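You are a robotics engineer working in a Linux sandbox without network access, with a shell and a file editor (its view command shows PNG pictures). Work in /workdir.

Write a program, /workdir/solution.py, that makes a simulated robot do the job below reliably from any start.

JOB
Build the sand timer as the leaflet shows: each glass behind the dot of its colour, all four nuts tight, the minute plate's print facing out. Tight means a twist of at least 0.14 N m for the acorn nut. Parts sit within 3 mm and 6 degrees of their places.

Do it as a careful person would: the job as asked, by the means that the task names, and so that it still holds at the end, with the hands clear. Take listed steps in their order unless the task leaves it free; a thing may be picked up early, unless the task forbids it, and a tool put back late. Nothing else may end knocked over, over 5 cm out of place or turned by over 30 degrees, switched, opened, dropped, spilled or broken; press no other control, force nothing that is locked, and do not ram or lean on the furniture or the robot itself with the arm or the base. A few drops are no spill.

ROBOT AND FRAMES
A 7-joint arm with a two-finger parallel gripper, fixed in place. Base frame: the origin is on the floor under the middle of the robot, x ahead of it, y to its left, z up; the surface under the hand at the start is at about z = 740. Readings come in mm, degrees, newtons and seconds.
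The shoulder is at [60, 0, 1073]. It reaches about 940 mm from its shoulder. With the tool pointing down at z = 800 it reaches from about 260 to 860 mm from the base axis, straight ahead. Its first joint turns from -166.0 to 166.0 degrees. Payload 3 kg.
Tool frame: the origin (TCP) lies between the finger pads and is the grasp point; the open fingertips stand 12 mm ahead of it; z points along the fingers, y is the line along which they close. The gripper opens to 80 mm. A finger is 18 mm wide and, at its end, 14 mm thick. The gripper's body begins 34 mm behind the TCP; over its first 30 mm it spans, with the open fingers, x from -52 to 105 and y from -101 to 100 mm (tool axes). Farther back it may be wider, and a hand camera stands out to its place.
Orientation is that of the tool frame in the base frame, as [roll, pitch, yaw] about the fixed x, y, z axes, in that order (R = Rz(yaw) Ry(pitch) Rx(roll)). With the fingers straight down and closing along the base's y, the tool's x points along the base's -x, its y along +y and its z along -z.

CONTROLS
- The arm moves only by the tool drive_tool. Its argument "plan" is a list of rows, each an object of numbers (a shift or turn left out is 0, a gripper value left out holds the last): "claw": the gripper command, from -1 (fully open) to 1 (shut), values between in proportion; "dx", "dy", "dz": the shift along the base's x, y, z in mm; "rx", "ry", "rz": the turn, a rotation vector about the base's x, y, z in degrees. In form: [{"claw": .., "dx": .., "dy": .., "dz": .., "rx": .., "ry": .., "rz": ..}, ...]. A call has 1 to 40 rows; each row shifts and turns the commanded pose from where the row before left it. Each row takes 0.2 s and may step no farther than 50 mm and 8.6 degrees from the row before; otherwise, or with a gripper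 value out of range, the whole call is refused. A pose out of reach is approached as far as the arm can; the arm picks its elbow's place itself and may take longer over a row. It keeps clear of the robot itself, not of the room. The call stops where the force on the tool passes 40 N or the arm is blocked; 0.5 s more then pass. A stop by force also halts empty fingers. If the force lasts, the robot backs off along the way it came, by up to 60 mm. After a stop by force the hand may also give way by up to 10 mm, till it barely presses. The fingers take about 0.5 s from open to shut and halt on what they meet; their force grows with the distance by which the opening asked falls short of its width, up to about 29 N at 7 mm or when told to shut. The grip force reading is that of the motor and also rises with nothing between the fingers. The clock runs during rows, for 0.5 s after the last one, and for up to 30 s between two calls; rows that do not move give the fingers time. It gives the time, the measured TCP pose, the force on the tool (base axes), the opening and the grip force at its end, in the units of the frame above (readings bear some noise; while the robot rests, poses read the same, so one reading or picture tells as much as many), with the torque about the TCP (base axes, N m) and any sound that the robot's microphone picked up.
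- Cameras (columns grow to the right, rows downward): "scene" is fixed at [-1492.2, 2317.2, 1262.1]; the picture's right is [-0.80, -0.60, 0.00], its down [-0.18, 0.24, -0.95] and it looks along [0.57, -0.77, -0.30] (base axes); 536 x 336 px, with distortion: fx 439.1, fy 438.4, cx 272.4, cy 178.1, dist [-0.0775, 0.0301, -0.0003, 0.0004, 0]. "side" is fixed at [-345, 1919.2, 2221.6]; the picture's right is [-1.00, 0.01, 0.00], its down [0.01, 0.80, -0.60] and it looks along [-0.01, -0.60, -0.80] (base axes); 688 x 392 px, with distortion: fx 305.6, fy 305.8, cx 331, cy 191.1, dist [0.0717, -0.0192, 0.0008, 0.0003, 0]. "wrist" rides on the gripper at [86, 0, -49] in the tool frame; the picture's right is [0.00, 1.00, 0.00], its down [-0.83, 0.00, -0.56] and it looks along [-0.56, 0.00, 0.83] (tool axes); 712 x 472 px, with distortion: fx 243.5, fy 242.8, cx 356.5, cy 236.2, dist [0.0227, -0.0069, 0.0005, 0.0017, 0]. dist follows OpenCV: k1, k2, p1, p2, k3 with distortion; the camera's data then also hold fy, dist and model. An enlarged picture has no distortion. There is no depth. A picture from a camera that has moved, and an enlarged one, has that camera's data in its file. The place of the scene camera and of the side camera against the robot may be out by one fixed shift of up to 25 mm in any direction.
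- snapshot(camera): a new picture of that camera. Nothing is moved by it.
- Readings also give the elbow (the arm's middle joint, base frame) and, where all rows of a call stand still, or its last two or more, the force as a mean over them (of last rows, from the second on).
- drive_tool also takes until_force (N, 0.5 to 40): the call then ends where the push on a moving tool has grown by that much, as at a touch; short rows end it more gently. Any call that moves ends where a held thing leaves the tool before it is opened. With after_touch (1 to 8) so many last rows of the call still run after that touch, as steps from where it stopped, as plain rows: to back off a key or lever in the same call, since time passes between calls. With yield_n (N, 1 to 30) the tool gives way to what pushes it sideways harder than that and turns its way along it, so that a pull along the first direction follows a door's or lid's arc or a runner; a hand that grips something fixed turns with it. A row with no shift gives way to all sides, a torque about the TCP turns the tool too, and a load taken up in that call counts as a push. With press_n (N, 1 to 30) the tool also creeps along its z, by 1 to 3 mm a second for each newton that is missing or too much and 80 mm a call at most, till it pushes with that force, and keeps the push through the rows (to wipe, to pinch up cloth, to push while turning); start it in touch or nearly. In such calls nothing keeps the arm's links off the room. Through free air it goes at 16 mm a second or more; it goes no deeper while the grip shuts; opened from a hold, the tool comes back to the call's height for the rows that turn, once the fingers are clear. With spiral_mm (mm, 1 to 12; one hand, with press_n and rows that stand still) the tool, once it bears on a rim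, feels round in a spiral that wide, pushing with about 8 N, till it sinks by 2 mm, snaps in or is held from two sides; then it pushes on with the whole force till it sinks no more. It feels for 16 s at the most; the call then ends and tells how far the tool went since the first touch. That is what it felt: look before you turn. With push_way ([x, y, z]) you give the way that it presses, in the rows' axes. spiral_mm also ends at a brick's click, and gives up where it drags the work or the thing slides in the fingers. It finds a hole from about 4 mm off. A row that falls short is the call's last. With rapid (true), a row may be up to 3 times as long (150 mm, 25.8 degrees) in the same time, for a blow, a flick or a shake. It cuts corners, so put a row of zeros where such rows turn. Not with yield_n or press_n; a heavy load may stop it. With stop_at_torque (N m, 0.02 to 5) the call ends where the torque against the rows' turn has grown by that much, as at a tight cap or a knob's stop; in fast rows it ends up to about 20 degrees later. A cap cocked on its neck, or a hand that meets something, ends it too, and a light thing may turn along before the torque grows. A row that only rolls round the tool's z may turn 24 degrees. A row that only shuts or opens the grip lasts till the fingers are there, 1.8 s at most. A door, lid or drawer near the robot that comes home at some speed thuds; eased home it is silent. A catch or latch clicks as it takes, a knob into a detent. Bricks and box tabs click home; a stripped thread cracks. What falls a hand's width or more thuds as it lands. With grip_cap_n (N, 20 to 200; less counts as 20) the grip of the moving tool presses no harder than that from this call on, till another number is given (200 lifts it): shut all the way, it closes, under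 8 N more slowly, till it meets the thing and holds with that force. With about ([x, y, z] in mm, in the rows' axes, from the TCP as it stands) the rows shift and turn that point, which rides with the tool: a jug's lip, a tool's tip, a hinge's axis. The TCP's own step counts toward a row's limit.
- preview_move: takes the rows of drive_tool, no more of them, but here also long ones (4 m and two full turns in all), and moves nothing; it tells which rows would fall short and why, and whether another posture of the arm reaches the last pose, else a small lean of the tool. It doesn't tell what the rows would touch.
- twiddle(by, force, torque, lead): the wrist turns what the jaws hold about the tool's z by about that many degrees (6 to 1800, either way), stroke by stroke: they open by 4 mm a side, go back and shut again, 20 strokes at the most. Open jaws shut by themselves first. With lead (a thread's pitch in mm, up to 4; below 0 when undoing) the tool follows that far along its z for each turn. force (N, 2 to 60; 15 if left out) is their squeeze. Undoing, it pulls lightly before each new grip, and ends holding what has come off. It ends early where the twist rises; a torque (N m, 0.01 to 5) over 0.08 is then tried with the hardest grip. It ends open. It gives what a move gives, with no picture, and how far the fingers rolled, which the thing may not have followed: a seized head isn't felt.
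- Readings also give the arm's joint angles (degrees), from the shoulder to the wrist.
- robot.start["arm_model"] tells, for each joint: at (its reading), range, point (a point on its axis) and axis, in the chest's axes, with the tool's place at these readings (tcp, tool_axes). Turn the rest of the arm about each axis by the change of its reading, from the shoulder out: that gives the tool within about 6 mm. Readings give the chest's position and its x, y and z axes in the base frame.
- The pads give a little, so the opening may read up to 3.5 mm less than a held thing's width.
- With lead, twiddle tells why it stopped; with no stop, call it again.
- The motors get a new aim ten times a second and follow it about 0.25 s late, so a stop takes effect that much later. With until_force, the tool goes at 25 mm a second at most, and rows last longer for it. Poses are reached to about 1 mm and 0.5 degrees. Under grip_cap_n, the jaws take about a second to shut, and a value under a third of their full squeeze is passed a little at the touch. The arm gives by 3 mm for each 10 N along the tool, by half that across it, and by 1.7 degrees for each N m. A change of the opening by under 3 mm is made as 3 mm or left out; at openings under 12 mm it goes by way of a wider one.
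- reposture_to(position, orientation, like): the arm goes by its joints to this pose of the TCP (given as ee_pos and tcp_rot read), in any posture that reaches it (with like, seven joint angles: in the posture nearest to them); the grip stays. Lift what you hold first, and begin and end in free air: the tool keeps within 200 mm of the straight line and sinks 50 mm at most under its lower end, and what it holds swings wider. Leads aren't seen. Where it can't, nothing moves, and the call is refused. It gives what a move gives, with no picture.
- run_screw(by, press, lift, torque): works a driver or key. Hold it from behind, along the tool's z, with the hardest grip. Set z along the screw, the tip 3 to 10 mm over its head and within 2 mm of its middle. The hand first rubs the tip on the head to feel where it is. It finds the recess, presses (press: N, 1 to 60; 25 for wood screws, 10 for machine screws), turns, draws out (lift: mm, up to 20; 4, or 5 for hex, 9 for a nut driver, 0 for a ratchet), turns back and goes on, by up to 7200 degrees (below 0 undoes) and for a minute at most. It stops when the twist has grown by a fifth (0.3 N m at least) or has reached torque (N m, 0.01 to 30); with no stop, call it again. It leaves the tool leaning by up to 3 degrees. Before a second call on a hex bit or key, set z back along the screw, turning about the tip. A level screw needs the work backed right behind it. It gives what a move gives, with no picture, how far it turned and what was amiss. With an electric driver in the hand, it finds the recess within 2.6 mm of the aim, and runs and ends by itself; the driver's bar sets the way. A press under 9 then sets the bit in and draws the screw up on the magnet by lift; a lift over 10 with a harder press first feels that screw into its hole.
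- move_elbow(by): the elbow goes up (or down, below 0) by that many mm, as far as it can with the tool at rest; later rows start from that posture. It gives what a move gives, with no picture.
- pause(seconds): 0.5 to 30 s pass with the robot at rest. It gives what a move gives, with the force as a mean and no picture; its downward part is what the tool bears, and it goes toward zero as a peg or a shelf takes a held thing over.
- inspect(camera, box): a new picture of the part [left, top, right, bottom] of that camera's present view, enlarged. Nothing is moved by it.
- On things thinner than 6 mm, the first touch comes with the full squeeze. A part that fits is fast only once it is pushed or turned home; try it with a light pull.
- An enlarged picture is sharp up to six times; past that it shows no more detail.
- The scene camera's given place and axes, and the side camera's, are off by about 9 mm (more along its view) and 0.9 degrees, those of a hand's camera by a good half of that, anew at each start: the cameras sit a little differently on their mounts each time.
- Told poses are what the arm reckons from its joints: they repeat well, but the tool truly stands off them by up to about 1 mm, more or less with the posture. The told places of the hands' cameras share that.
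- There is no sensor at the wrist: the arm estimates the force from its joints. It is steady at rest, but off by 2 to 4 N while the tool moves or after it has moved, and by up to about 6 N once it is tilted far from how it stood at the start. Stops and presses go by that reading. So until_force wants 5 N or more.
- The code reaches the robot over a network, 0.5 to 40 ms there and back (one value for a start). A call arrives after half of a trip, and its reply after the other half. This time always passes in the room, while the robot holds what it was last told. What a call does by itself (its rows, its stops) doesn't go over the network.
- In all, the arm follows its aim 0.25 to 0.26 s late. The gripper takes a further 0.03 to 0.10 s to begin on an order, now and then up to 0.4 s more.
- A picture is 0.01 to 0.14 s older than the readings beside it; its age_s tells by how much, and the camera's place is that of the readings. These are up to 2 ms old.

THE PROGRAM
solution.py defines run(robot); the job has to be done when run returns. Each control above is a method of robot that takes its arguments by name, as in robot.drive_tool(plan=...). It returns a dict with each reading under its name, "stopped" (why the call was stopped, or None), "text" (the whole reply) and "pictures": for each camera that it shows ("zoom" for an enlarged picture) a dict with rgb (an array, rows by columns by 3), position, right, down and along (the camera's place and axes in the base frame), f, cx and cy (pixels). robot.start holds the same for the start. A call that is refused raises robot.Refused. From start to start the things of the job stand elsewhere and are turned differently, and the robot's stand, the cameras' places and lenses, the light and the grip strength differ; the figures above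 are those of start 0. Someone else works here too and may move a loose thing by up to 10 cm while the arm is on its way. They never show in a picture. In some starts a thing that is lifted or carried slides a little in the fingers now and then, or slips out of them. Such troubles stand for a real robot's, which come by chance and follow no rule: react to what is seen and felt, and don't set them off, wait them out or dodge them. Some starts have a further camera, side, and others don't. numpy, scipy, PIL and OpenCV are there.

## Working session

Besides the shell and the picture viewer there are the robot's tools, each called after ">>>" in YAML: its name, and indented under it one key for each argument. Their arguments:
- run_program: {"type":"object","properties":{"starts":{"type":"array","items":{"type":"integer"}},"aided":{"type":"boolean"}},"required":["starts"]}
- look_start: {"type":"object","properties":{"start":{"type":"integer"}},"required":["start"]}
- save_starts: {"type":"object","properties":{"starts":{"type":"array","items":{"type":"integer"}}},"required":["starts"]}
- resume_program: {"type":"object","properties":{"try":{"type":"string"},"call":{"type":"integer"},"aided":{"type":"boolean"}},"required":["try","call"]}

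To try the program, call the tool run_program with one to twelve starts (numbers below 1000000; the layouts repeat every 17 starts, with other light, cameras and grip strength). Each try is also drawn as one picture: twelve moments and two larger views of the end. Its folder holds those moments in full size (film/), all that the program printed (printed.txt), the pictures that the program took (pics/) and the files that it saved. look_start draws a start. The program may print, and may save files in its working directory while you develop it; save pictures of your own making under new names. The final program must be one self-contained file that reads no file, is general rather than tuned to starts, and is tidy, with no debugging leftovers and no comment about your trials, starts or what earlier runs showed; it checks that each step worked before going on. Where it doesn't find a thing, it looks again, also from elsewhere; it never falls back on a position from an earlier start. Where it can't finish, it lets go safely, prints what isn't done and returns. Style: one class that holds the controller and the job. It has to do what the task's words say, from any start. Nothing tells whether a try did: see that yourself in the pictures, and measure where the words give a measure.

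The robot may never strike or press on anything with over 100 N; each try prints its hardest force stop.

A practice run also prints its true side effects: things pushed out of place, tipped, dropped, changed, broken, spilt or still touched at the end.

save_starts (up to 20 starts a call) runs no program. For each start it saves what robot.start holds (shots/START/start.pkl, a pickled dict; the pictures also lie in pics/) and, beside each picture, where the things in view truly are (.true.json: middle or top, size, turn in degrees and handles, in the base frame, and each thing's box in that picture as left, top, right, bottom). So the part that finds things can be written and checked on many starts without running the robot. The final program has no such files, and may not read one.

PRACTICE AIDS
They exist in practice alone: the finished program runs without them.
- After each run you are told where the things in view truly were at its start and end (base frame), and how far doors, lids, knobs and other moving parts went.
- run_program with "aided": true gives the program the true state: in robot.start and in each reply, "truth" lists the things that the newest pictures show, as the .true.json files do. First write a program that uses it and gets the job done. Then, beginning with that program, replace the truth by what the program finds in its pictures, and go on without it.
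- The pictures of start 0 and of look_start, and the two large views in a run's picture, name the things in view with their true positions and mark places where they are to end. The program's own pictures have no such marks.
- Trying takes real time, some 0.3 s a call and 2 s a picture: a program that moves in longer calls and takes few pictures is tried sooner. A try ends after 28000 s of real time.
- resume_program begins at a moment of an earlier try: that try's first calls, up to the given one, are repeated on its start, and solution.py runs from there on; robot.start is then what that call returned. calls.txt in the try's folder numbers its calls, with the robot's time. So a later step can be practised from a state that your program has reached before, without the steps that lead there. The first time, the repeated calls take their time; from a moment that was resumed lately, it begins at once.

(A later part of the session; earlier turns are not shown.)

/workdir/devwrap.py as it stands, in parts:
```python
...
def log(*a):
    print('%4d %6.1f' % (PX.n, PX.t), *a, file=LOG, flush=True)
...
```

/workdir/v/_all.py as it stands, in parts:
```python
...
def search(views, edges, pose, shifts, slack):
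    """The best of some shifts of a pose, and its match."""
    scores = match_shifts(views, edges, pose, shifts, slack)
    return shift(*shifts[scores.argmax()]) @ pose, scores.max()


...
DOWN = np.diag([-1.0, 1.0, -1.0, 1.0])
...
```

>>> run_program:
  starts: [0,1,3,8]
  aided: true

```text
start 0: the program ran to its end; ended at 532 s after 409 calls; force stops 0; side effects: none; picture: runs/016_start0/film.png
truly, at the start (base frame, mm): timer base middle [591.0, -55.0, 808.0], turned 169.0 degrees; cork seat middle [575.0, 134.0, 750.0], turned 59.0 degrees; blue sand glass middle [705.0, 300.0, 793.0], turned 90.0 degrees; steel cap middle [424.0, 133.0, 753.0], turned -48.0 degrees; cork seat middle [870.0, 317.0, 750.0], turned 102.0 degrees; yellow sand glass middle [660.0, 74.0, 787.0], turned 147.0 degrees; steel cap middle [518.0, 261.0, 753.0], turned -25.0 degrees; cork seat middle [791.0, 323.0, 750.0], turned 147.0 degrees; red sand glass middle [705.0, 370.0, 793.0], turned 90.0 degrees; steel cap middle [498.0, 351.0, 753.0], turned -31.0 degrees; spindle middle [752.0, -257.0, 796.0], turned 86.0 degrees; spindle middle [748.0, -317.0, 796.0], turned 86.0 degrees; spindle middle [744.0, -376.0, 796.0], turned 86.0 degrees; spindle middle [740.0, -436.0, 796.0], turned 86.0 degrees; timer top middle [470.0, -298.0, 746.0], turned 94.0 degrees; minute plate middle [750.0, 11.0, 761.0], turned -104.0 degrees
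truly, at the end (base frame, mm): timer base middle [591.0, -55.0, 808.0], turned 169.0 degrees; cork seat middle [589.0, -67.0, 764.0], turned -52.0 degrees; blue sand glass middle [635.0, -76.0, 807.0], turned 94.0 degrees; steel cap middle [635.0, -76.0, 856.0], turned -108.0 degrees; cork seat middle [634.0, -76.0, 764.0], turned 2.0 degrees; yellow sand glass middle [589.0, -67.0, 807.0], turned 128.0 degrees; steel cap middle [544.0, -58.0, 856.0], turned -98.0 degrees; cork seat middle [544.0, -58.0, 764.0], turned -24.0 degrees; red sand glass middle [544.0, -58.0, 807.0], turned 19.0 degrees; steel cap middle [590.0, -67.0, 856.0], turned -82.0 degrees; spindle middle [506.0, -79.0, 810.0], turned 109.0 degrees; spindle middle [673.0, -55.0, 810.0], turned 106.0 degrees; spindle middle [662.0, -109.0, 810.0], turned 59.0 degrees; spindle middle [515.0, -24.0, 810.0], turned 164.0 degrees; timer top middle [470.0, -298.0, 746.0], turned 94.0 degrees; minute plate middle [750.0, 11.0, 761.0], turned -104.0 degrees
done 13/19 sim 532 real 883 cpu 60

start 1: the program ran to its end; ended at 469 s after 370 calls; force stops 0; side effects: none; picture: runs/016_start1/film.png
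truly, at the start (base frame, mm): timer base middle [646.0, 38.0, 808.0], turned -99.0 degrees; cork seat middle [446.0, 65.0, 750.0], turned -165.0 degrees; blue sand glass middle [687.0, 285.0, 793.0], turned 75.0 degrees; steel cap middle [534.0, 192.0, 753.0], turned -13.0 degrees; cork seat middle [458.0, 445.0, 750.0], turned 51.0 degrees; yellow sand glass middle [668.0, 217.0, 793.0], turned 75.0 degrees; steel cap middle [698.0, 462.0, 753.0], turned -86.0 degrees; cork seat middle [501.0, 258.0, 750.0], turned -62.0 degrees; red sand glass middle [705.0, 352.0, 793.0], turned 75.0 degrees; steel cap middle [826.0, 343.0, 753.0], turned -173.0 degrees; spindle middle [747.0, -237.0, 796.0], turned 87.0 degrees; spindle middle [744.0, -297.0, 796.0], turned 87.0 degrees; spindle middle [740.0, -356.0, 796.0], turned 87.0 degrees; spindle middle [737.0, -416.0, 796.0], turned 87.0 degrees; timer top middle [650.0, -353.0, 764.0], turned 90.0 degrees; minute plate middle [763.0, 71.0, 761.0], turned -86.0 degrees
truly, at the end (base frame, mm): timer base middle [646.0, 38.0, 808.0], turned -99.0 degrees; cork seat middle [665.0, 82.0, 764.0], turned 7.0 degrees; blue sand glass middle [666.0, 82.0, 807.0], turned 76.0 degrees; steel cap middle [659.0, 35.0, 856.0], turned -42.0 degrees; cork seat middle [659.0, 36.0, 764.0], turned 39.0 degrees; yellow sand glass middle [659.0, 35.0, 807.0], turned 77.0 degrees; steel cap middle [666.0, 82.0, 856.0], turned -94.0 degrees; cork seat middle [651.0, -9.0, 764.0], turned -71.0 degrees; red sand glass middle [651.0, -9.0, 807.0], turned 76.0 degrees; steel cap middle [652.0, -9.0, 856.0], turned 59.0 degrees; spindle middle [643.0, 120.0, 810.0], turned 139.0 degrees; spindle middle [619.0, -40.0, 810.0], turned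 112.0 degrees; spindle middle [698.0, 111.0, 810.0], turned 122.0 degrees; spindle middle [674.0, -47.0, 810.0], turned 165.0 degrees; timer top middle [650.0, -353.0, 764.0], turned 90.0 degrees; minute plate middle [763.0, 71.0, 761.0], turned -86.0 degrees
done 13/19 sim 469 real 827 cpu 48

start 3: the program ran to its end; ended at 430 s after 355 calls; force stops 0; side effects: none; picture: runs/016_start3/film.png
truly, at the start (base frame, mm): timer base middle [519.0, 35.0, 808.0], turned -15.0 degrees; cork seat middle [634.0, 387.0, 750.0], turned 111.0 degrees; blue sand glass middle [752.0, 327.0, 793.0], turned 88.0 degrees; steel cap middle [567.0, 282.0, 753.0], turned 61.0 degrees; cork seat middle [442.0, 184.0, 750.0], turned 61.0 degrees; yellow sand glass middle [750.0, 257.0, 793.0], turned 88.0 degrees; steel cap middle [507.0, 404.0, 753.0], turned 117.0 degrees; cork seat middle [512.0, 263.0, 750.0], turned 122.0 degrees; red sand glass middle [754.0, 397.0, 793.0], turned 88.0 degrees; steel cap middle [628.0, 194.0, 753.0], turned -142.0 degrees; spindle middle [791.0, -101.0, 796.0], turned 90.0 degrees; spindle middle [791.0, -161.0, 796.0], turned 90.0 degrees; spindle middle [790.0, -221.0, 796.0], turned 90.0 degrees; spindle middle [790.0, -281.0, 796.0], turned 90.0 degrees; timer top middle [713.0, -191.0, 764.0], turned -90.0 degrees; minute plate middle [759.0, 82.0, 761.0], turned -103.0 degrees
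truly, at the end (base frame, mm): timer base middle [519.0, 35.0, 808.0], turned -15.0 degrees; cork seat middle [566.0, 34.0, 764.0], turned 155.0 degrees; blue sand glass middle [478.0, 58.0, 807.0], turned 13.0 degrees; steel cap middle [478.0, 58.0, 856.0], turned -5.0 degrees; cork seat middle [478.0, 58.0, 764.0], turned 5.0 degrees; yellow sand glass middle [522.0, 46.0, 807.0], turned 43.0 degrees; steel cap middle [523.0, 46.0, 856.0], turned 52.0 degrees; cork seat middle [522.0, 46.0, 764.0], turned 36.0 degrees; red sand glass middle [565.0, 35.0, 807.0], turned 13.0 degrees; steel cap middle [566.0, 35.0, 856.0], turned 163.0 degrees; spindle middle [452.0, 95.0, 810.0], turned 119.0 degrees; spindle middle [606.0, 52.0, 810.0], turned 115.0 degrees; spindle middle [437.0, 40.0, 810.0], turned 115.0 degrees; spindle middle [591.0, -2.0, 810.0], turned 165.0 degrees; timer top middle [713.0, -191.0, 764.0], turned -90.0 degrees; minute plate middle [759.0, 82.0, 761.0], turned -103.0 degrees
done 13/19 sim 430 real 734 cpu 46

start 8: the program ran to its end; ended at 437 s after 355 calls; force stops 0; side effects: none; picture: runs/016_start8/film.png
truly, at the start (base frame, mm): timer base middle [605.0, 2.0, 808.0], turned -81.0 degrees; cork seat middle [613.0, 169.0, 750.0], turned 146.0 degrees; blue sand glass middle [783.0, 325.0, 793.0], turned 89.0 degrees; steel cap middle [496.0, 342.0, 753.0], turned -21.0 degrees; cork seat middle [759.0, 51.0, 750.0], turned -26.0 degrees; yellow sand glass middle [783.0, 255.0, 793.0], turned 89.0 degrees; steel cap middle [399.0, 317.0, 753.0], turned 25.0 degrees; cork seat middle [452.0, -68.0, 750.0], turned 112.0 degrees; red sand glass middle [600.0, 486.0, 787.0], turned -178.0 degrees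; steel cap middle [710.0, 162.0, 753.0], turned -126.0 degrees; spindle middle [719.0, -221.0, 796.0], turned 108.0 degrees; spindle middle [737.0, -278.0, 796.0], turned 108.0 degrees; spindle middle [756.0, -335.0, 796.0], turned 108.0 degrees; spindle middle [775.0, -392.0, 796.0], turned 108.0 degrees; timer top middle [702.0, -418.0, 760.0], turned -72.0 degrees; minute plate middle [747.0, -60.0, 761.0], turned -86.0 degrees
truly, at the end (base frame, mm): timer base middle [605.0, 2.0, 808.0], turned -81.0 degrees; cork seat middle [610.0, 49.0, 764.0], turned 25.0 degrees; blue sand glass middle [610.0, 49.0, 807.0], turned 129.0 degrees; steel cap middle [610.0, 49.0, 856.0], turned -22.0 degrees; yellow sand glass middle [617.0, 4.0, 807.0], turned 89.0 degrees; steel cap middle [617.0, 4.0, 856.0], turned -6.0 degrees; cork seat middle [617.0, 4.0, 764.0], turned 172.0 degrees; red sand glass middle [625.0, -41.0, 807.0], turned -179.0 degrees; spindle middle [631.0, 88.0, 810.0], turned 123.0 degrees; spindle middle [603.0, -80.0, 810.0], turned 127.0 degrees; spindle middle [657.0, -70.0, 810.0], turned 87.0 degrees; spindle middle [576.0, 79.0, 810.0], turned -153.0 degrees; timer top middle [702.0, -418.0, 760.0], turned -72.0 degrees; minute plate middle [747.0, -60.0, 761.0], turned -86.0 degrees; slotted block middle [747.0, -60.0, 747.0], turned -86.0 degrees; holder block middle [783.0, 325.0, 750.0], turned -91.0 degrees
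done 13/19 sim 437 real 750 cpu 48
```

```bash
cd /workdir; cut -c1-190 runs/016_start0/log.txt | sed -n 1,135p
```

```text
   1    1.2   grip 0 -> 0.0 22.8
  62   47.7 STOCK True base [589.7 -67.  739.9] 169.2 corr [-0.9  0.9  4.2 -0.1 -0.2  0.1] leaflet True
  62   47.7       seat wood [871.4 317.8 749.9] 0.95 
  62   47.7       seat wood [791.7 324.2 749.9] 0.95 
  62   47.7       seat wood [575.9 134.5 749.9] 0.93 
  62   47.7       glass blue [705.6 300.6 793.4] 0.79 
  62   47.7       glass yellow [660.4  74.3 787.4] 0.81 
  62   47.7       glass red [705.5 370.8 793.4] 0.81 
  62   47.7       cap steel [424.  133.3 753.4] 0.76 
  62   47.7       cap steel [499.  351.9 753.4] 0.76 
  62   47.7       cap steel [518.1 261.7 753.4] 0.73 
  62   47.7       spindle wood [ 741.  -436.9  795.9] 0.90 
  62   47.7       spindle wood [ 752.9 -256.5  795.9] 0.82 
  62   47.7       spindle wood [ 745.  -376.7  795.9] 0.79 
  62   47.7       spindle wood [ 749.  -316.5  795.9] 0.77 
  62   47.7       top walnut [ 470.7 -298.1  746.1] 0.95 
  62   47.7       nut yellow [ 573.8 -400.2  754.1] 0.94 
  62   47.7       nut yellow [ 563.2 -261.7  754.1] 0.92 
  62   47.7       nut yellow [ 594.7 -179.4  751. ] 0.84 LYING
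  62   47.7       nut yellow [ 678.7 -177.2  751. ] 0.80 LYING
  62   47.7       plate ivory [750.7  11.  760.9] 0.88 
  62   47.7 TAKE seat wood [575.9 134.5 749.9] upright tilt [0. 0.] merit -9
  65   72.2   sight seat match 0.99 d [-0.2 -0.2  0.   0.   0.   0. ] TRUE-est [-0.7 -0.3  0.1] yaw 59.0 tilt 0
  67   73.9   sight seat match 0.99 d [-0.2  0.6  0.   0.   0.   0. ] TRUE-est [-0.4 -0.8  0.1] yaw 59.0 tilt 0
  69   76.6   feel False short by [-0.6  0.4 -0.6] F [0.3, -0.2, -0.3]
  70   78.0   grip 0 -> 28.7 28.9
  72   81.5 -- cpu 23.1
  72   81.5 INSTALL seat at [-0.  0. 14.] tilt [0. 0.] merit -8
  75   85.8   base score 0.97 d [0.1 0.1 0.1] TRUE-est [-1.   0.  -0.4] yaw 169.0 tilt 0
  76   85.8   held seat match 0.59 -> 0.98 d [ 0.8  0.3 -1.   0.   0.2  0. ] free 0.98 [-0.1  0.   0.1] TRUE-est [-0.7 -0.3 -1.1] yaw -52.0 tilt 0
  78   87.7   base score 0.94 d [-0.  -0.1 -0.1] TRUE-est [-1.   0.1 -0.4] yaw 169.0 tilt 0
  79   87.7   held seat match 0.83 -> 0.83 d [0. 0. 0. 0. 0. 0.] free 0.98 [0.2 0.  0.3] TRUE-est [-0.7  0.  -0.9] yaw -52.0 tilt 0
  81   91.8    drive_tool pos [589.9, -67.4, 777.3] F [0.3, 0.3, 0.9] gap 28.7 stopped in row 10: the force on the tool changed by as much as was ask []
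  81   91.8   feel True short by [ 0.   0.1 -4.6] F [0.3, 0.3, 0.9]
  82   92.5   grip 40 -> 39.5 0.1
  83   93.6 -- cpu 0.8
  84   95.8 TAKE seat wood [791.7 324.2 749.9] upright tilt [10.  0.] merit -11
  87  102.2   sight seat match 0.99 d [-0.2 -0.9  0.   0.   0.   0. ] TRUE-est [-0.5 -0.3  0.1] yaw 147.0 tilt 0
  89  104.0   sight seat match 0.99 d [-0.7  0.2  0.   0.   0.   0. ] TRUE-est [ 0.2 -0.5  0.1] yaw 147.0 tilt 0
  91  106.8   feel False short by [ 0.6 -0.  -0.6] F [0.8, -0.3, -0.6]
  92  107.7   grip 0 -> 28.5 29.6
  94  111.8 -- cpu 0.8
  94  111.8 INSTALL seat at [46.  0. 14.] tilt [10.1  0. ] merit -8
  97  117.0   base score 0.95 d [-0.1  0.1  0. ] TRUE-est [-0.9  0.  -0.4] yaw 169.0 tilt 0
  98  117.0   held seat match 0.76 -> 0.98 d [ 0.5  0.4 -0.5 -0.   0.3  0. ] free 0.98 [ 0.1  0.  -0.1] TRUE-est [-0.6  0.3 -0.4] yaw -24.0 tilt 0
 100  119.0   base score 0.83 d [ 0.  -0.1 -0. ] TRUE-est [-1.   0.2 -0.4] yaw 169.0 tilt 0
 101  119.0   held seat match 0.96 -> 0.96 d [0. 0. 0. 0. 0. 0.] free 0.98 [-0.1  0.1  0.1] TRUE-est [ 0.2  0.4 -0.1] yaw -24.0 tilt 0
 103  123.0    drive_tool pos [545.6, -59.3, 779.1] F [0.9, -0.6, -0.3] gap 28.5 stopped in row 10: the force on the tool changed by as much as was ask []
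 103  123.0   feel True short by [ 0.2  0.3 -4.5] F [0.9, -0.6, -0.3]
 104  124.0   grip 40 -> 40.5 0.0
 105  125.1 -- cpu 0.9
 106  127.2 TAKE glass blue [705.6 300.6 793.4] upright tilt [0. 0.] merit -0
 109  142.9   sight glass match 0.94 d [ 0.2 -0.6  0.   0.   0.   0. ] TRUE-est [-0.8 -0.  -0.4] yaw 90.0 tilt 0
 111  144.7   sight glass match 0.87 d [-0.1  0.3  0.   0.   0.   0. ] TRUE-est [-0.7 -0.3 -0.4] yaw 90.0 tilt 0
 113  147.5   feel False short by [-0.7  0.1  0.5] F [0.3, -0.6, 0.3]
 114  148.4   grip 0 -> 19.0 28.8
 116  152.1 -- cpu 12.3
 116  152.1 SET DOWN glass
 117  152.1   held glass match 0.81 -> 0.81 d [0. 0. 0. 0. 0. 0.] free 0.87 [-0.   0.5 -0.2] TRUE-est [-0.8  0.   0.4] yaw 90.0 tilt 1
 121  158.2   feel False short by [-0.2  0.4 -0.6] F [0.0, -0.2, -0.4]
 122  159.8    drive_tool pos [312.4, 323.0, 833.4] F [0.4, 0.3, 0.9] gap 19.0 stopped in row 5: the force on the tool changed by as much as was aske []
 122  159.8   feel True short by [ 0.1  0.2 -3.9] F [0.4, 0.3, 0.9]
 123  160.7   grip 30 -> 30.0 0.1
 124  161.8   at [312.5 322.9 787.4] True
 124  161.8 -- cpu 0.5
 125  163.8 TAKE seat wood [871.4 317.8 749.9] upright tilt [40.  0.] merit -16
 128  169.4   sight seat match 0.98 d [-0.6 -0.8  0.   0.   0.   0. ] TRUE-est [-0.8  0.   0.1] yaw 102.0 tilt 0
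 130  171.1   sight seat match 0.98 d [-0.4 -0.   0.   0.   0.   0. ] TRUE-est [-0.4  0.1  0.1] yaw 102.0 tilt 0
 132  173.8   feel False short by [-0.4 -0.4 -0.3] F [1.4, 1.1, 0.1]
 133  174.7   grip 0 -> 28.7 29.0
 135  179.2 -- cpu 1.1
 135  179.2 SET DOWN seat
 136  179.2   held seat match 0.92 -> 0.92 d [0. 0. 0. 0. 0. 0.] free 0.98 [ 0.6 -0.3 -0.2] TRUE-est [0.4 0.3 0.4] yaw 102.0 tilt 0
 140  185.7   feel False short by [ 0.4 -0.2 -0.3] F [0.3, -0.2, -1.5]
 141  187.4    drive_tool pos [472.8, 460.9, 766.0] F [2.2, 0.2, -0.3] gap 28.7 stopped in row 6: the force on the tool changed by as much as was aske []
 141  187.4   feel True short by [ 0.4 -0.2 -3.4] F [2.2, 0.2, -0.3]
 142  188.5   grip 40 -> 39.7 0.0
 143  189.7   at [474.6 460.9 749.9] True
 143  189.7 -- cpu 0.3
 144  192.0 TAKE seat wood [474.6 460.9 749.9] upright tilt [10.  0.] merit -10
 147  195.9   sight seat match 0.99 d [  0.6   0.4   0.    0.    0.  179.9] TRUE-est [-0.3 -0.3  0.1] yaw 112.0 tilt 0
 149  201.4   sight seat match 0.99 d [ 0.2 -0.6  0.   0.   0.   0. ] TRUE-est [-0.4  0.3  0.1] yaw 112.0 tilt 0
 151  204.1   feel False short by [ 0.7 -1.   1.3] F [0.5, 0.0, -0.2]
 152  205.6   grip 0 -> 28.5 29.2
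 154  209.0 -- cpu 0.9
 154  209.0 INSTALL seat at [-46.  -0.  14.] tilt [9.9 0. ] merit -11
 154  209.0 REFUSED reposture_to it found no way there; nothing moved
 154  209.0 REFUSED reposture_to it found no way there; nothing moved
 159  216.7   base score 0.97 d [-0.3  0.2  0. ] TRUE-est [-0.7 -0.  -0.4] yaw 169.0 tilt 0
 160  216.7   held seat match 0.86 -> 0.86 d [0. 0. 0. 0. 0. 0.] free 0.96 [ 0.7 -0.3 -0.5] TRUE-est [ 0.2 -0.2  0.8] yaw 2.0 tilt 0
 162  218.7   base score 0.75 d [0.  0.1 0. ] TRUE-est [-0.7 -0.1 -0.4] yaw 169.0 tilt 0
 163  218.7   held seat match 0.93 -> 0.93 d [0. 0. 0. 0. 0. 0.] free 0.97 [ 0.8 -0.2 -0.5] TRUE-est [0.6 0.2 0.2] yaw 2.0 tilt 0
 165  221.9    drive_tool pos [635.1, -75.5, 783.9] F [0.2, 0.0, -0.8] gap 28.5 stopped in row 6: the force on the tool changed by as much as was aske []
 165  221.9   feel True short by [  0.1   0.1 -10.5] F [0.2, 0.0, -0.8]
 168  224.0   base score 0.75 d [ 0. -0.  0.] TRUE-est [-0.7 -0.1 -0.4] yaw 169.0 tilt 0
 169  224.0   held seat match 0.92 -> 0.92 d [0. 0. 0. 0. 0. 0.] free 0.97 [ 0.8 -0.2 -0.5] TRUE-est [0.3 0.4 0.3] yaw 2.0 tilt 0
 171  227.6    drive_tool pos [635.2, -75.7, 783.7] F [-0.2, -0.8, 0.9] gap 28.5 stopped in row 7: the force on the tool changed by as much as was aske []
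 171  227.6   feel True short by [ -0.    0.4 -10.3] F [-0.2, -0.8, 0.9]
 174  229.6   base score 0.68 d [-0.  0. -0.] TRUE-est [-0.6 -0.1 -0.4] yaw 169.0 tilt 0
 175  229.6   held seat match 0.98 -> 0.98 d [0. 0. 0. 0. 0. 0.] free 0.99 [ 0.6  0.  -0.4] TRUE-est [ 0.1 -0.5  0.4] yaw 2.0 tilt 1
 177  233.7    drive_tool pos [633.9, -75.3, 779.3] F [0.2, -0.7, 1.6] gap 28.5 stopped in row 10: the force on the tool changed by as much as was ask []
 177  233.7   feel True short by [-0.   0.2 -5.9] F [0.2, -0.7, 1.6]
 178  234.7   grip 40 -> 40.5 0.1
 179  235.8 -- cpu 1.8
 180  237.9 TAKE glass yellow [660.4  74.3 787.4] upright tilt [0. 0.] merit -0
 183  243.3   sight glass match 0.95 d [-0.5 -0.1  0.   0.   0.   0. ] TRUE-est [ 0.1 -0.2 -0.4] yaw 147.0 tilt 0
 185  245.1   sight glass match 0.89 d [0.3 0.1 0.  0.  0.  0. ] TRUE-est [-0.2 -0.3 -0.4] yaw 147.0 tilt 0
 187  247.9   feel False short by [-0.2  0.1 -0.4] F [0.1, 0.9, -0.9]
 188  248.8   grip 0 -> 18.8 28.8
 190  252.1 -- cpu 0.7
 190  252.1 INSTALL glass at [ 0.  -0.  19.5] tilt [0.1 0. ] merit -0
 193  254.3   base score 0.98 d [ 0.1 -0.4  0. ] TRUE-est [-0.7  0.3 -0.4] yaw 169.0 tilt 0
 194  254.3   held glass match 0.53 -> 0.90 d [ 1.3  0.2  0.6  0.   0.1 -0. ] free 0.89 [-0.1  0.   0.1] TRUE-est [-0.4  0.4 -0.8] yaw 128.0 tilt 1
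 196  256.3   base score 0.86 d [-0.1  0.2 -0.2] TRUE-est [-0.6  0.1 -0.4] yaw 169.0 tilt 0
 197  256.3   held glass match 0.87 -> 0.87 d [0. 0. 0. 0. 0. 0.] free 0.87 [-0.3  0.   0.2] TRUE-est [ 0.5 -0.2 -0.5] yaw 128.0 tilt 1
 199  261.6    drive_tool pos [590.9, -66.6, 855.8] F [0.1, 0.1, 1.4] gap 18.8 stopped in row 15: the force on the tool changed by as much as was ask []
 199  261.6   feel True short by [-0.4  0.  -5. ] F [0.1, 0.1, 1.4]
 200  262.5   grip 30 -> 29.8 0.0
 201  263.6 -- cpu 1.2
 202  265.4 TAKE glass blue [312.5 322.9 787.4] upright tilt [0. 0.] merit -3
 205  269.2   sight glass match 0.94 d [ -0.3  -0.1   0.    0.    0.  -90. ] TRUE-est [-0.2 -0.8 -0.4] yaw 105.0 tilt 0
 207  272.7   sight glass match 0.89 d [ 0.2 -0.1  0.   0.   0.   0. ] TRUE-est [-0.4 -0.7 -0.4] yaw 105.0 tilt 0
 209  275.5   feel False short by [-0.4 -0.4  0.8] F [0.5, 0.8, -0.2]
 210  276.4   grip 0 -> 18.8 29.1
 212  279.6 -- cpu 0.8
 212  279.6 INSTALL glass at [-46.   -0.   19.5] tilt [0. 0.] merit -3
 215  282.9   base score 0.98 d [-0.  -0.3  0.1] TRUE-est [-0.6  0.4 -0.4] yaw 169.0 tilt 0
 216  282.9   held glass match 0.78 -> 0.78 d [0. 0. 0. 0. 0. 0.] free 0.85 [0.4 0.2 0. ] TRUE-est [-1.1 -0.1 -0. ] yaw 94.0 tilt 0
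 218  284.8   base score 0.98 d [ 0.2  0.5 -0. ] TRUE-est [-0.8 -0.1 -0.4] yaw 169.0 tilt 0
 219  284.8   held glass match 0.81 -> 0.81 d [0. 0. 0. 0. 0. 0.] free 0.82 [0.3 0.1 0.1] TRUE-est [-1.  -0.2 -0.4] yaw 94.0 tilt 0
 221  290.2    drive_tool pos [635.7, -75.7, 853.2] F [0.4, -0.7, 0.6] gap 18.8 stopped in row 15: the force on the tool changed by as much as was ask []
 221  290.2   feel True short by [-0.5  0.4 -4.5] F [0.4, -0.7, 0.6]
 222  291.1   grip 30 -> 29.8 0.0
 223  292.2 -- cpu 1.1
 224  294.0 TAKE glass red [705.5 370.8 793.4] upright tilt [0. 0.] merit -3
```

View /workdir/runs/016_start0/film.png

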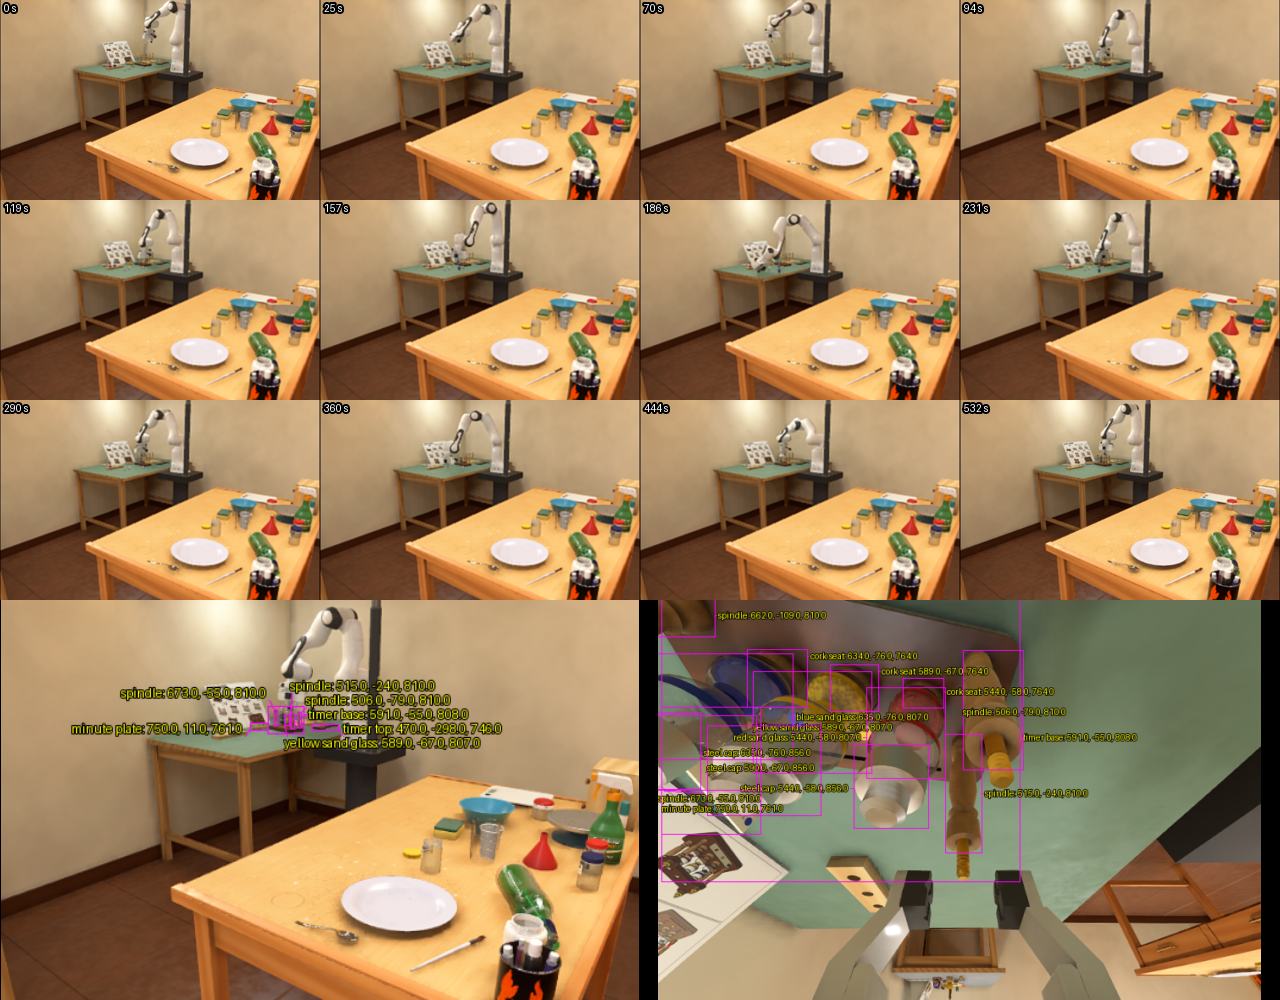

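```bash
cd /workdir; cat > summ.py <<'EOF'
import sys,re
for f in sys.argv[1:]:
    print('==',f); line=''
    for l in open(f+'/log.txt'):
        n=l[:4].strip(); b=l[12:].strip()
        if b.startswith(('TAKE','SHIFT','TROUBLE','STOCK','FINISH','PUSH')):
            if line: print(line)
            line=n+' '
        if b.startswith('TAKE'):
            w=b.split(); line+=w[1]+('_' if 'LYING' in b else '')+' t'+re.search(r'tilt \[(.*?)\]',b).group(1).replace('. ',' ').replace('  ',' ')+' m'+w[-1]
        elif b.startswith('sight'): line+=' s'+b.split()[3][1:]
        elif b.startswith('base'): line+=' b'+b.split()[2][1:]
        elif b.startswith('held'):
            d=re.search(r'd \[(.*?)\]',b).group(1).split(); line+=' h'+b.split()[5][1:]+'(%s)'%','.join('%.1f'%float(d[i]) for i in (0,1,2,4))
        elif b.startswith('grip 0'): line+=' g'+b.split()[3]
        elif b.startswith('feel True'): line+=' F'+re.search(r'by \[(.*?)\]',b).group(1).split()[2]
        elif b.startswith('INSTALL'): line+=' |IN'
        elif b.startswith('SET DOWN'): line+=' |DOWN'
        elif b.startswith('twiddle'): line+=' T'+re.search(r'pos \[(.*?)\]',b).group(1).split()[2]+('!' if 'torque asked' in b else '#' if 'too hard' in b else '')
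        elif b.startswith('REFUSED'): line+=' REF'
        elif b.startswith(('SHIFT','TROUBLE','FINISH','PUSH')): line+=b[:100]
        elif b.startswith('STOCK'): line+=b[:110]
        elif b.startswith('check'): line+=' '+b[:60]
        elif 'sound' in b: line+=' SOUND'+b[b.find('sound'):][:50]
        elif b.startswith(('drive_tool','reposture')) and 'changed by as much' not in b: line+=' STOP:'+b[-70:]
    print(line)
EOF
python summ.py runs/016_start{0,1,3,8}
```

```text
== runs/016_start0
 g0.0
62 STOCK True base [589.7 -67.  739.9] 169.2 corr [-0.9  0.9  4.2 -0.1 -0.2  0.1] leaflet True
62 seat t0 0. m-9 s.99 s.99 g28.7 |IN b.97 h.98(0.8,0.3,-1.0,0.2) b.94 h.83(0.0,0.0,0.0,0.0) F-4.6
84 seat t10 0. m-11 s.99 s.99 g28.5 |IN b.95 h.98(0.5,0.4,-0.5,0.3) b.83 h.96(0.0,0.0,0.0,0.0) F-4.5
106 glass t0 0. m-0 s.94 s.87 g19.0 |DOWN h.81(0.0,0.0,0.0,0.0) F-3.9
125 seat t40 0. m-16 s.98 s.98 g28.7 |DOWN h.92(0.0,0.0,0.0,0.0) F-3.4
144 seat t10 0. m-10 s.99 s.99 g28.5 |IN REF REF b.97 h.86(0.0,0.0,0.0,0.0) b.75 h.93(0.0,0.0,0.0,0.0) F-10.5 b.75 h.92(0.0,0.0,0.0,0.0) F-10.3 b.68 h.98(0.0,0.0,0.0,0.0) F-5.9
180 glass t0 0. m-0 s.95 s.89 g18.8 |IN b.98 h.90(1.3,0.2,0.6,0.1) b.86 h.87(0.0,0.0,0.0,0.0) F-5.
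202 glass t0 0. m-3 s.94 s.89 g18.8 |IN b.98 h.78(0.0,0.0,0.0,0.0) b.98 h.81(0.0,0.0,0.0,0.0) F-4.5
224 glass t0 0. m-3 s.94 s.87 g19.0 |IN b.97 h.86(0.0,0.0,0.0,0.0) b.86 h.76(0.0,0.0,0.0,0.0) F-4.4
246 cap t0 0. m-1 s.97 s.96 g25.8 |IN b.92 h.95(0.9,0.2,-1.2,0.1) b.81 h.89(0.0,0.0,0.0,0.0) F-5.4
268 cap t0 0. m-2 s.95 s.95 g26.0 |IN b.94 h.92(0.0,0.0,0.0,0.0) b.94 h.93(0.0,0.0,0.0,0.0) F-4.8
290 cap t0 0. m-2 s.96 s.98 g26.2 |IN b.97 h.96(-0.3,0.4,-0.6,-0.0) b.94 h.89(0.0,0.0,0.0,0.0) F-5.2
312 spindle t0 0. m-2 s.92 s.86 g16.5 |IN b.97 h.87(1.0,0.2,-1.2,0.3) b.95 h.78(0.0,0.0,0.0,0.0) F-5.1
336 spindle t0 0. m-2 s.93 s.86 g16.5 |IN b.94 h.88(1.1,-0.0,-1.2,0.4) b.94 h.87(0.2,-0.5,0.1,-0.0) F-4.8
360 spindle t0 0. m-5 s.90 s.85 g16.5 |IN b.98 h.89(1.2,0.3,-1.2,0.3) b.98 h.90(0.0,-0.3,0.5,0.0) F-4.7
384 spindle t-10  0. m-5 s.94 s.85 g16.3 |IN b.97 h.89(1.4,-0.3,-1.5,0.6) b.97 h.90(0.0,0.0,0.0,0.0) F-5.
== runs/016_start1
 g0.0
62 STOCK True base [659.   36.1 739.9] -98.7 corr [ 0.7  3.9 -2.7 -0.8 -0.   0.1] leaflet True
62 seat t0 0. m-9 s.99 s.99 g28.9 |IN b.97 h.91(-0.8,0.3,1.0,-0.5) b.96 h.98(1.2,0.0,-1.4,0.8) F-5.2
84 seat t10 0. m-9 s.99 s.00 g29.2 |IN b.96 h.94(0.0,0.0,0.0,0.0) b.80 h.98(0.5,0.0,-0.8,0.3) F-4.5
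106 seat t10 0. m-10 s.99 s.99 g28.5 |IN b.96 h.96(0.7,0.5,-0.8,0.3) b.80 h.95(-0.1,0.0,0.6,-0.3) F-4.
128 glass t0 0. m-0 s.96 s.87 g19.1 |IN b.97 h.82(0.0,0.0,0.0,0.0) b.98 h.85(0.0,0.0,0.0,0.0) F-4.5
150 glass t0 0. m-3 s.94 s.85 g18.7 |IN b.98 h.82(0.0,0.0,0.0,0.0) b.99 h.72(0.0,0.0,0.0,0.0) F-4.3
172 glass t0 0. m-3 s.96 s.86 g18.7 |IN b.96 h.83(0.0,0.0,0.0,0.0) b.90 h.88(0.0,0.0,0.0,0.0) F-4.6
194 cap t0 0. m-1 s.95 s.98 g26.1 |IN b.98 h.98(0.4,0.4,-0.5,0.0) b.95 h.97(0.0,0.0,0.0,0.0) F-4.9
216 cap t-10  0. m-2 s.98 s.97 g26.1 |IN b.98 h.94(0.4,0.4,-0.9,0.1) b.99 h.88(0.0,0.0,0.0,0.0) F-5.1
238 cap t20 0. m-7 s.95 s.98 g25.7 |IN b.98 h.00(0.7,-0.0,-1.1,-0.0) b.96 h.90(0.0,0.0,0.0,0.0) F-5.3
260 spindle t0 0. m-2 s.92 s.78 g16.4 |IN b.97 h.85(0.6,0.1,-1.0,0.2) b.97 h.85(0.0,0.0,0.0,0.0) F-5.
284 spindle t0 0. m-2 s.86 s.89 g16.4 |IN b.97 h.83(0.0,0.0,0.0,0.0) b.96 h.77(0.0,0.0,0.0,0.0) b.97 h.91(-0.9,0.1,-0.3,-0.2) F-4.3
316 spindle t0 0. m-2 s.89 s.87 g16.8 |IN b.99 h.80(0.0,0.0,0.0,0.0) b.99 h.81(0.0,0.0,0.0,0.0) F-95.2 b.99 h.75(0.0,0.0,0.0,0.0) F-4.2
347 spindle t-10  0. m-3 s.92 s.85 g16.4 |IN b.96 h.79(0.0,0.0,0.0,0.0) b.98 h.77(0.0,0.0,0.0,0.0) F-4.3
== runs/016_start3
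 g0.0
62 STOCK True base [522.2  47.  740. ] -15.2 corr [ 0.4 -4.4 -5.2  0.3  0.1  0.2] leaflet True
62 seat t0 0. m-9 s.99 s.98 g28.8 |IN b.97 h.98(0.5,0.6,-1.0,0.3) b.83 h.88(0.0,0.0,0.0,0.0) F-4.9
84 seat t10 0. m-10 s.99 s.95 g28.8 |IN b.95 h.97(0.4,0.6,-0.1,0.2) b.75 h.94(0.0,0.0,0.0,0.0) F-4.1
106 seat t10 0. m-10 s.99 s.98 g28.8 |IN b.96 h.95(1.3,-0.2,-1.1,0.4) b.66 h.86(0.0,0.0,0.0,0.0) F-4.8
128 glass t0 0. m-0 s.90 s.84 g19.0 |IN b.97 h.74(0.0,0.0,0.0,0.0) b.92 h.85(0.0,0.0,0.0,0.0) F-4.5
150 glass t-10  0. m-2 s.94 s.87 g19.0 |IN b.97 h.86(-0.6,0.9,-0.1,-0.8) b.97 h.76(0.0,0.0,0.0,0.0) F-4.4
172 glass t0 0. m-3 s.91 s.83 g18.7 |IN b.93 h.89(1.1,0.5,-1.0,-0.5) b.84 h.84(0.0,0.0,0.0,0.0) F-5.4
194 cap t0 0. m-1 s.96 s.95 g26.4 |IN b.97 h.80(0.0,0.0,0.0,0.0) b.96 h.93(0.8,0.5,-1.0,0.1) F-5.3
216 cap t0 0. m-2 s.96 s.97 g25.9 |IN b.96 h.96(0.6,0.4,-0.6,0.1) b.97 h.95(0.0,0.0,0.0,0.0) F-5.2
238 cap t0 0. m-2 s.95 s.94 g25.9 |IN b.92 h.84(0.0,0.0,0.0,0.0) b.85 h.97(0.8,0.6,-1.1,0.0) F-5.2
260 spindle t0 0. m-2 s.87 s.82 g16.8 |IN b.97 h.79(0.0,0.0,0.0,0.0) b.94 h.74(0.0,0.0,0.0,0.0) F-4.1
284 spindle t0 0. m-2 s.88 s.79 g16.8 |IN b.96 h.76(0.0,0.0,0.0,0.0) b.96 h.74(0.0,0.0,0.0,0.0) F-3.9
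308 spindle t0 0. m-2 s.92 s.80 g16.8 |IN b.96 h.72(0.0,0.0,0.0,0.0) b.97 h.72(0.0,0.0,0.0,0.0) F-4.
332 spindle t-10  0. m-3 s.90 s.84 g16.3 |IN b.99 h.86(1.6,-0.5,-1.4,0.6) b.98 h.76(0.0,0.0,0.0,0.0) F-5.1
== runs/016_start8
 g0.0
62 STOCK True base [617.5   3.4 740. ] -80.7 corr [-7.  -1.1 -4.7  0.1 -0.  -0. ] leaflet True
62 seat t0 0. m-9 s.99 s.98 g28.5 |IN b.98 h.90(0.0,0.0,0.0,0.0) b.95 h.92(0.0,0.0,0.0,0.0) F-3.8
84 seat t10 0. m-10 s.98 s.98 g28.5 |IN b.94 h.91(0.0,0.0,0.0,0.0) b.83 h.81(0.0,0.0,0.0,0.0) F-3.7
106 seat t10 0. m-11 s.98 s.96 g28.5 |IN b.98 h.96(-0.6,0.2,-0.4,0.2) b.79 h.94(0.0,0.0,0.0,0.0) F-3.8
128 glass t0 0. m-0 s.95 s.88 g18.7 |IN b.98 h.88(0.0,0.0,0.0,0.0) b.98 h.85(0.0,0.0,0.0,0.0) F-4.2
150 glass t-10  0. m-2 s.93 s.85 g18.7 |IN b.98 h.89(-1.5,0.6,0.7,-0.6) b.97 h.79(0.0,0.0,0.0,0.0) F-4.4
172 glass t0 0. m-3 s.94 s.88 g18.7 |IN b.95 h.81(0.0,0.0,0.0,0.0) b.86 h.80(0.0,0.0,0.0,0.0) F-4.4
194 cap t0 0. m-1 s.95 s.98 g26.1 |IN b.98 h.94(-0.4,-0.1,-0.6,-0.0) b.99 h.90(0.0,0.0,0.0,0.0) F-5.
216 cap t0 0. m-2 s.96 s.98 g25.7 |IN b.97 h.90(0.0,0.0,0.0,0.0) b.98 h.95(0.0,0.0,0.0,0.0) F-4.4
238 cap t0 0. m-3 s.96 s.98 g26.1 |IN b.94 h.86(0.0,0.0,0.0,0.0) b.88 h.94(0.5,0.2,-0.4,1.4) F-4.6
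260 spindle t0 0. m-2 s.90 s.86 g17.2 |IN b.97 h.76(0.0,0.0,0.0,0.0) b.97 h.81(0.0,0.0,0.0,0.0) F-4.
284 spindle t0 0. m-2 s.91 s.87 g16.8 |IN b.97 h.78(0.0,0.0,0.0,0.0) b.97 h.75(0.0,0.0,0.0,0.0) F-3.9
308 spindle t0 0. m-2 s.88 s.86 g17.2 |IN b.97 h.73(0.0,0.0,0.0,0.0) b.98 h.84(0.0,0.0,0.0,0.0) F-4.
332 spindle t-10  0. m-5 s.90 s.87 g16.4 |IN b.98 h.90(1.3,0.6,-1.0,0.4) b.98 h.77(0.0,0.0,0.0,0.0) F-4.7
```

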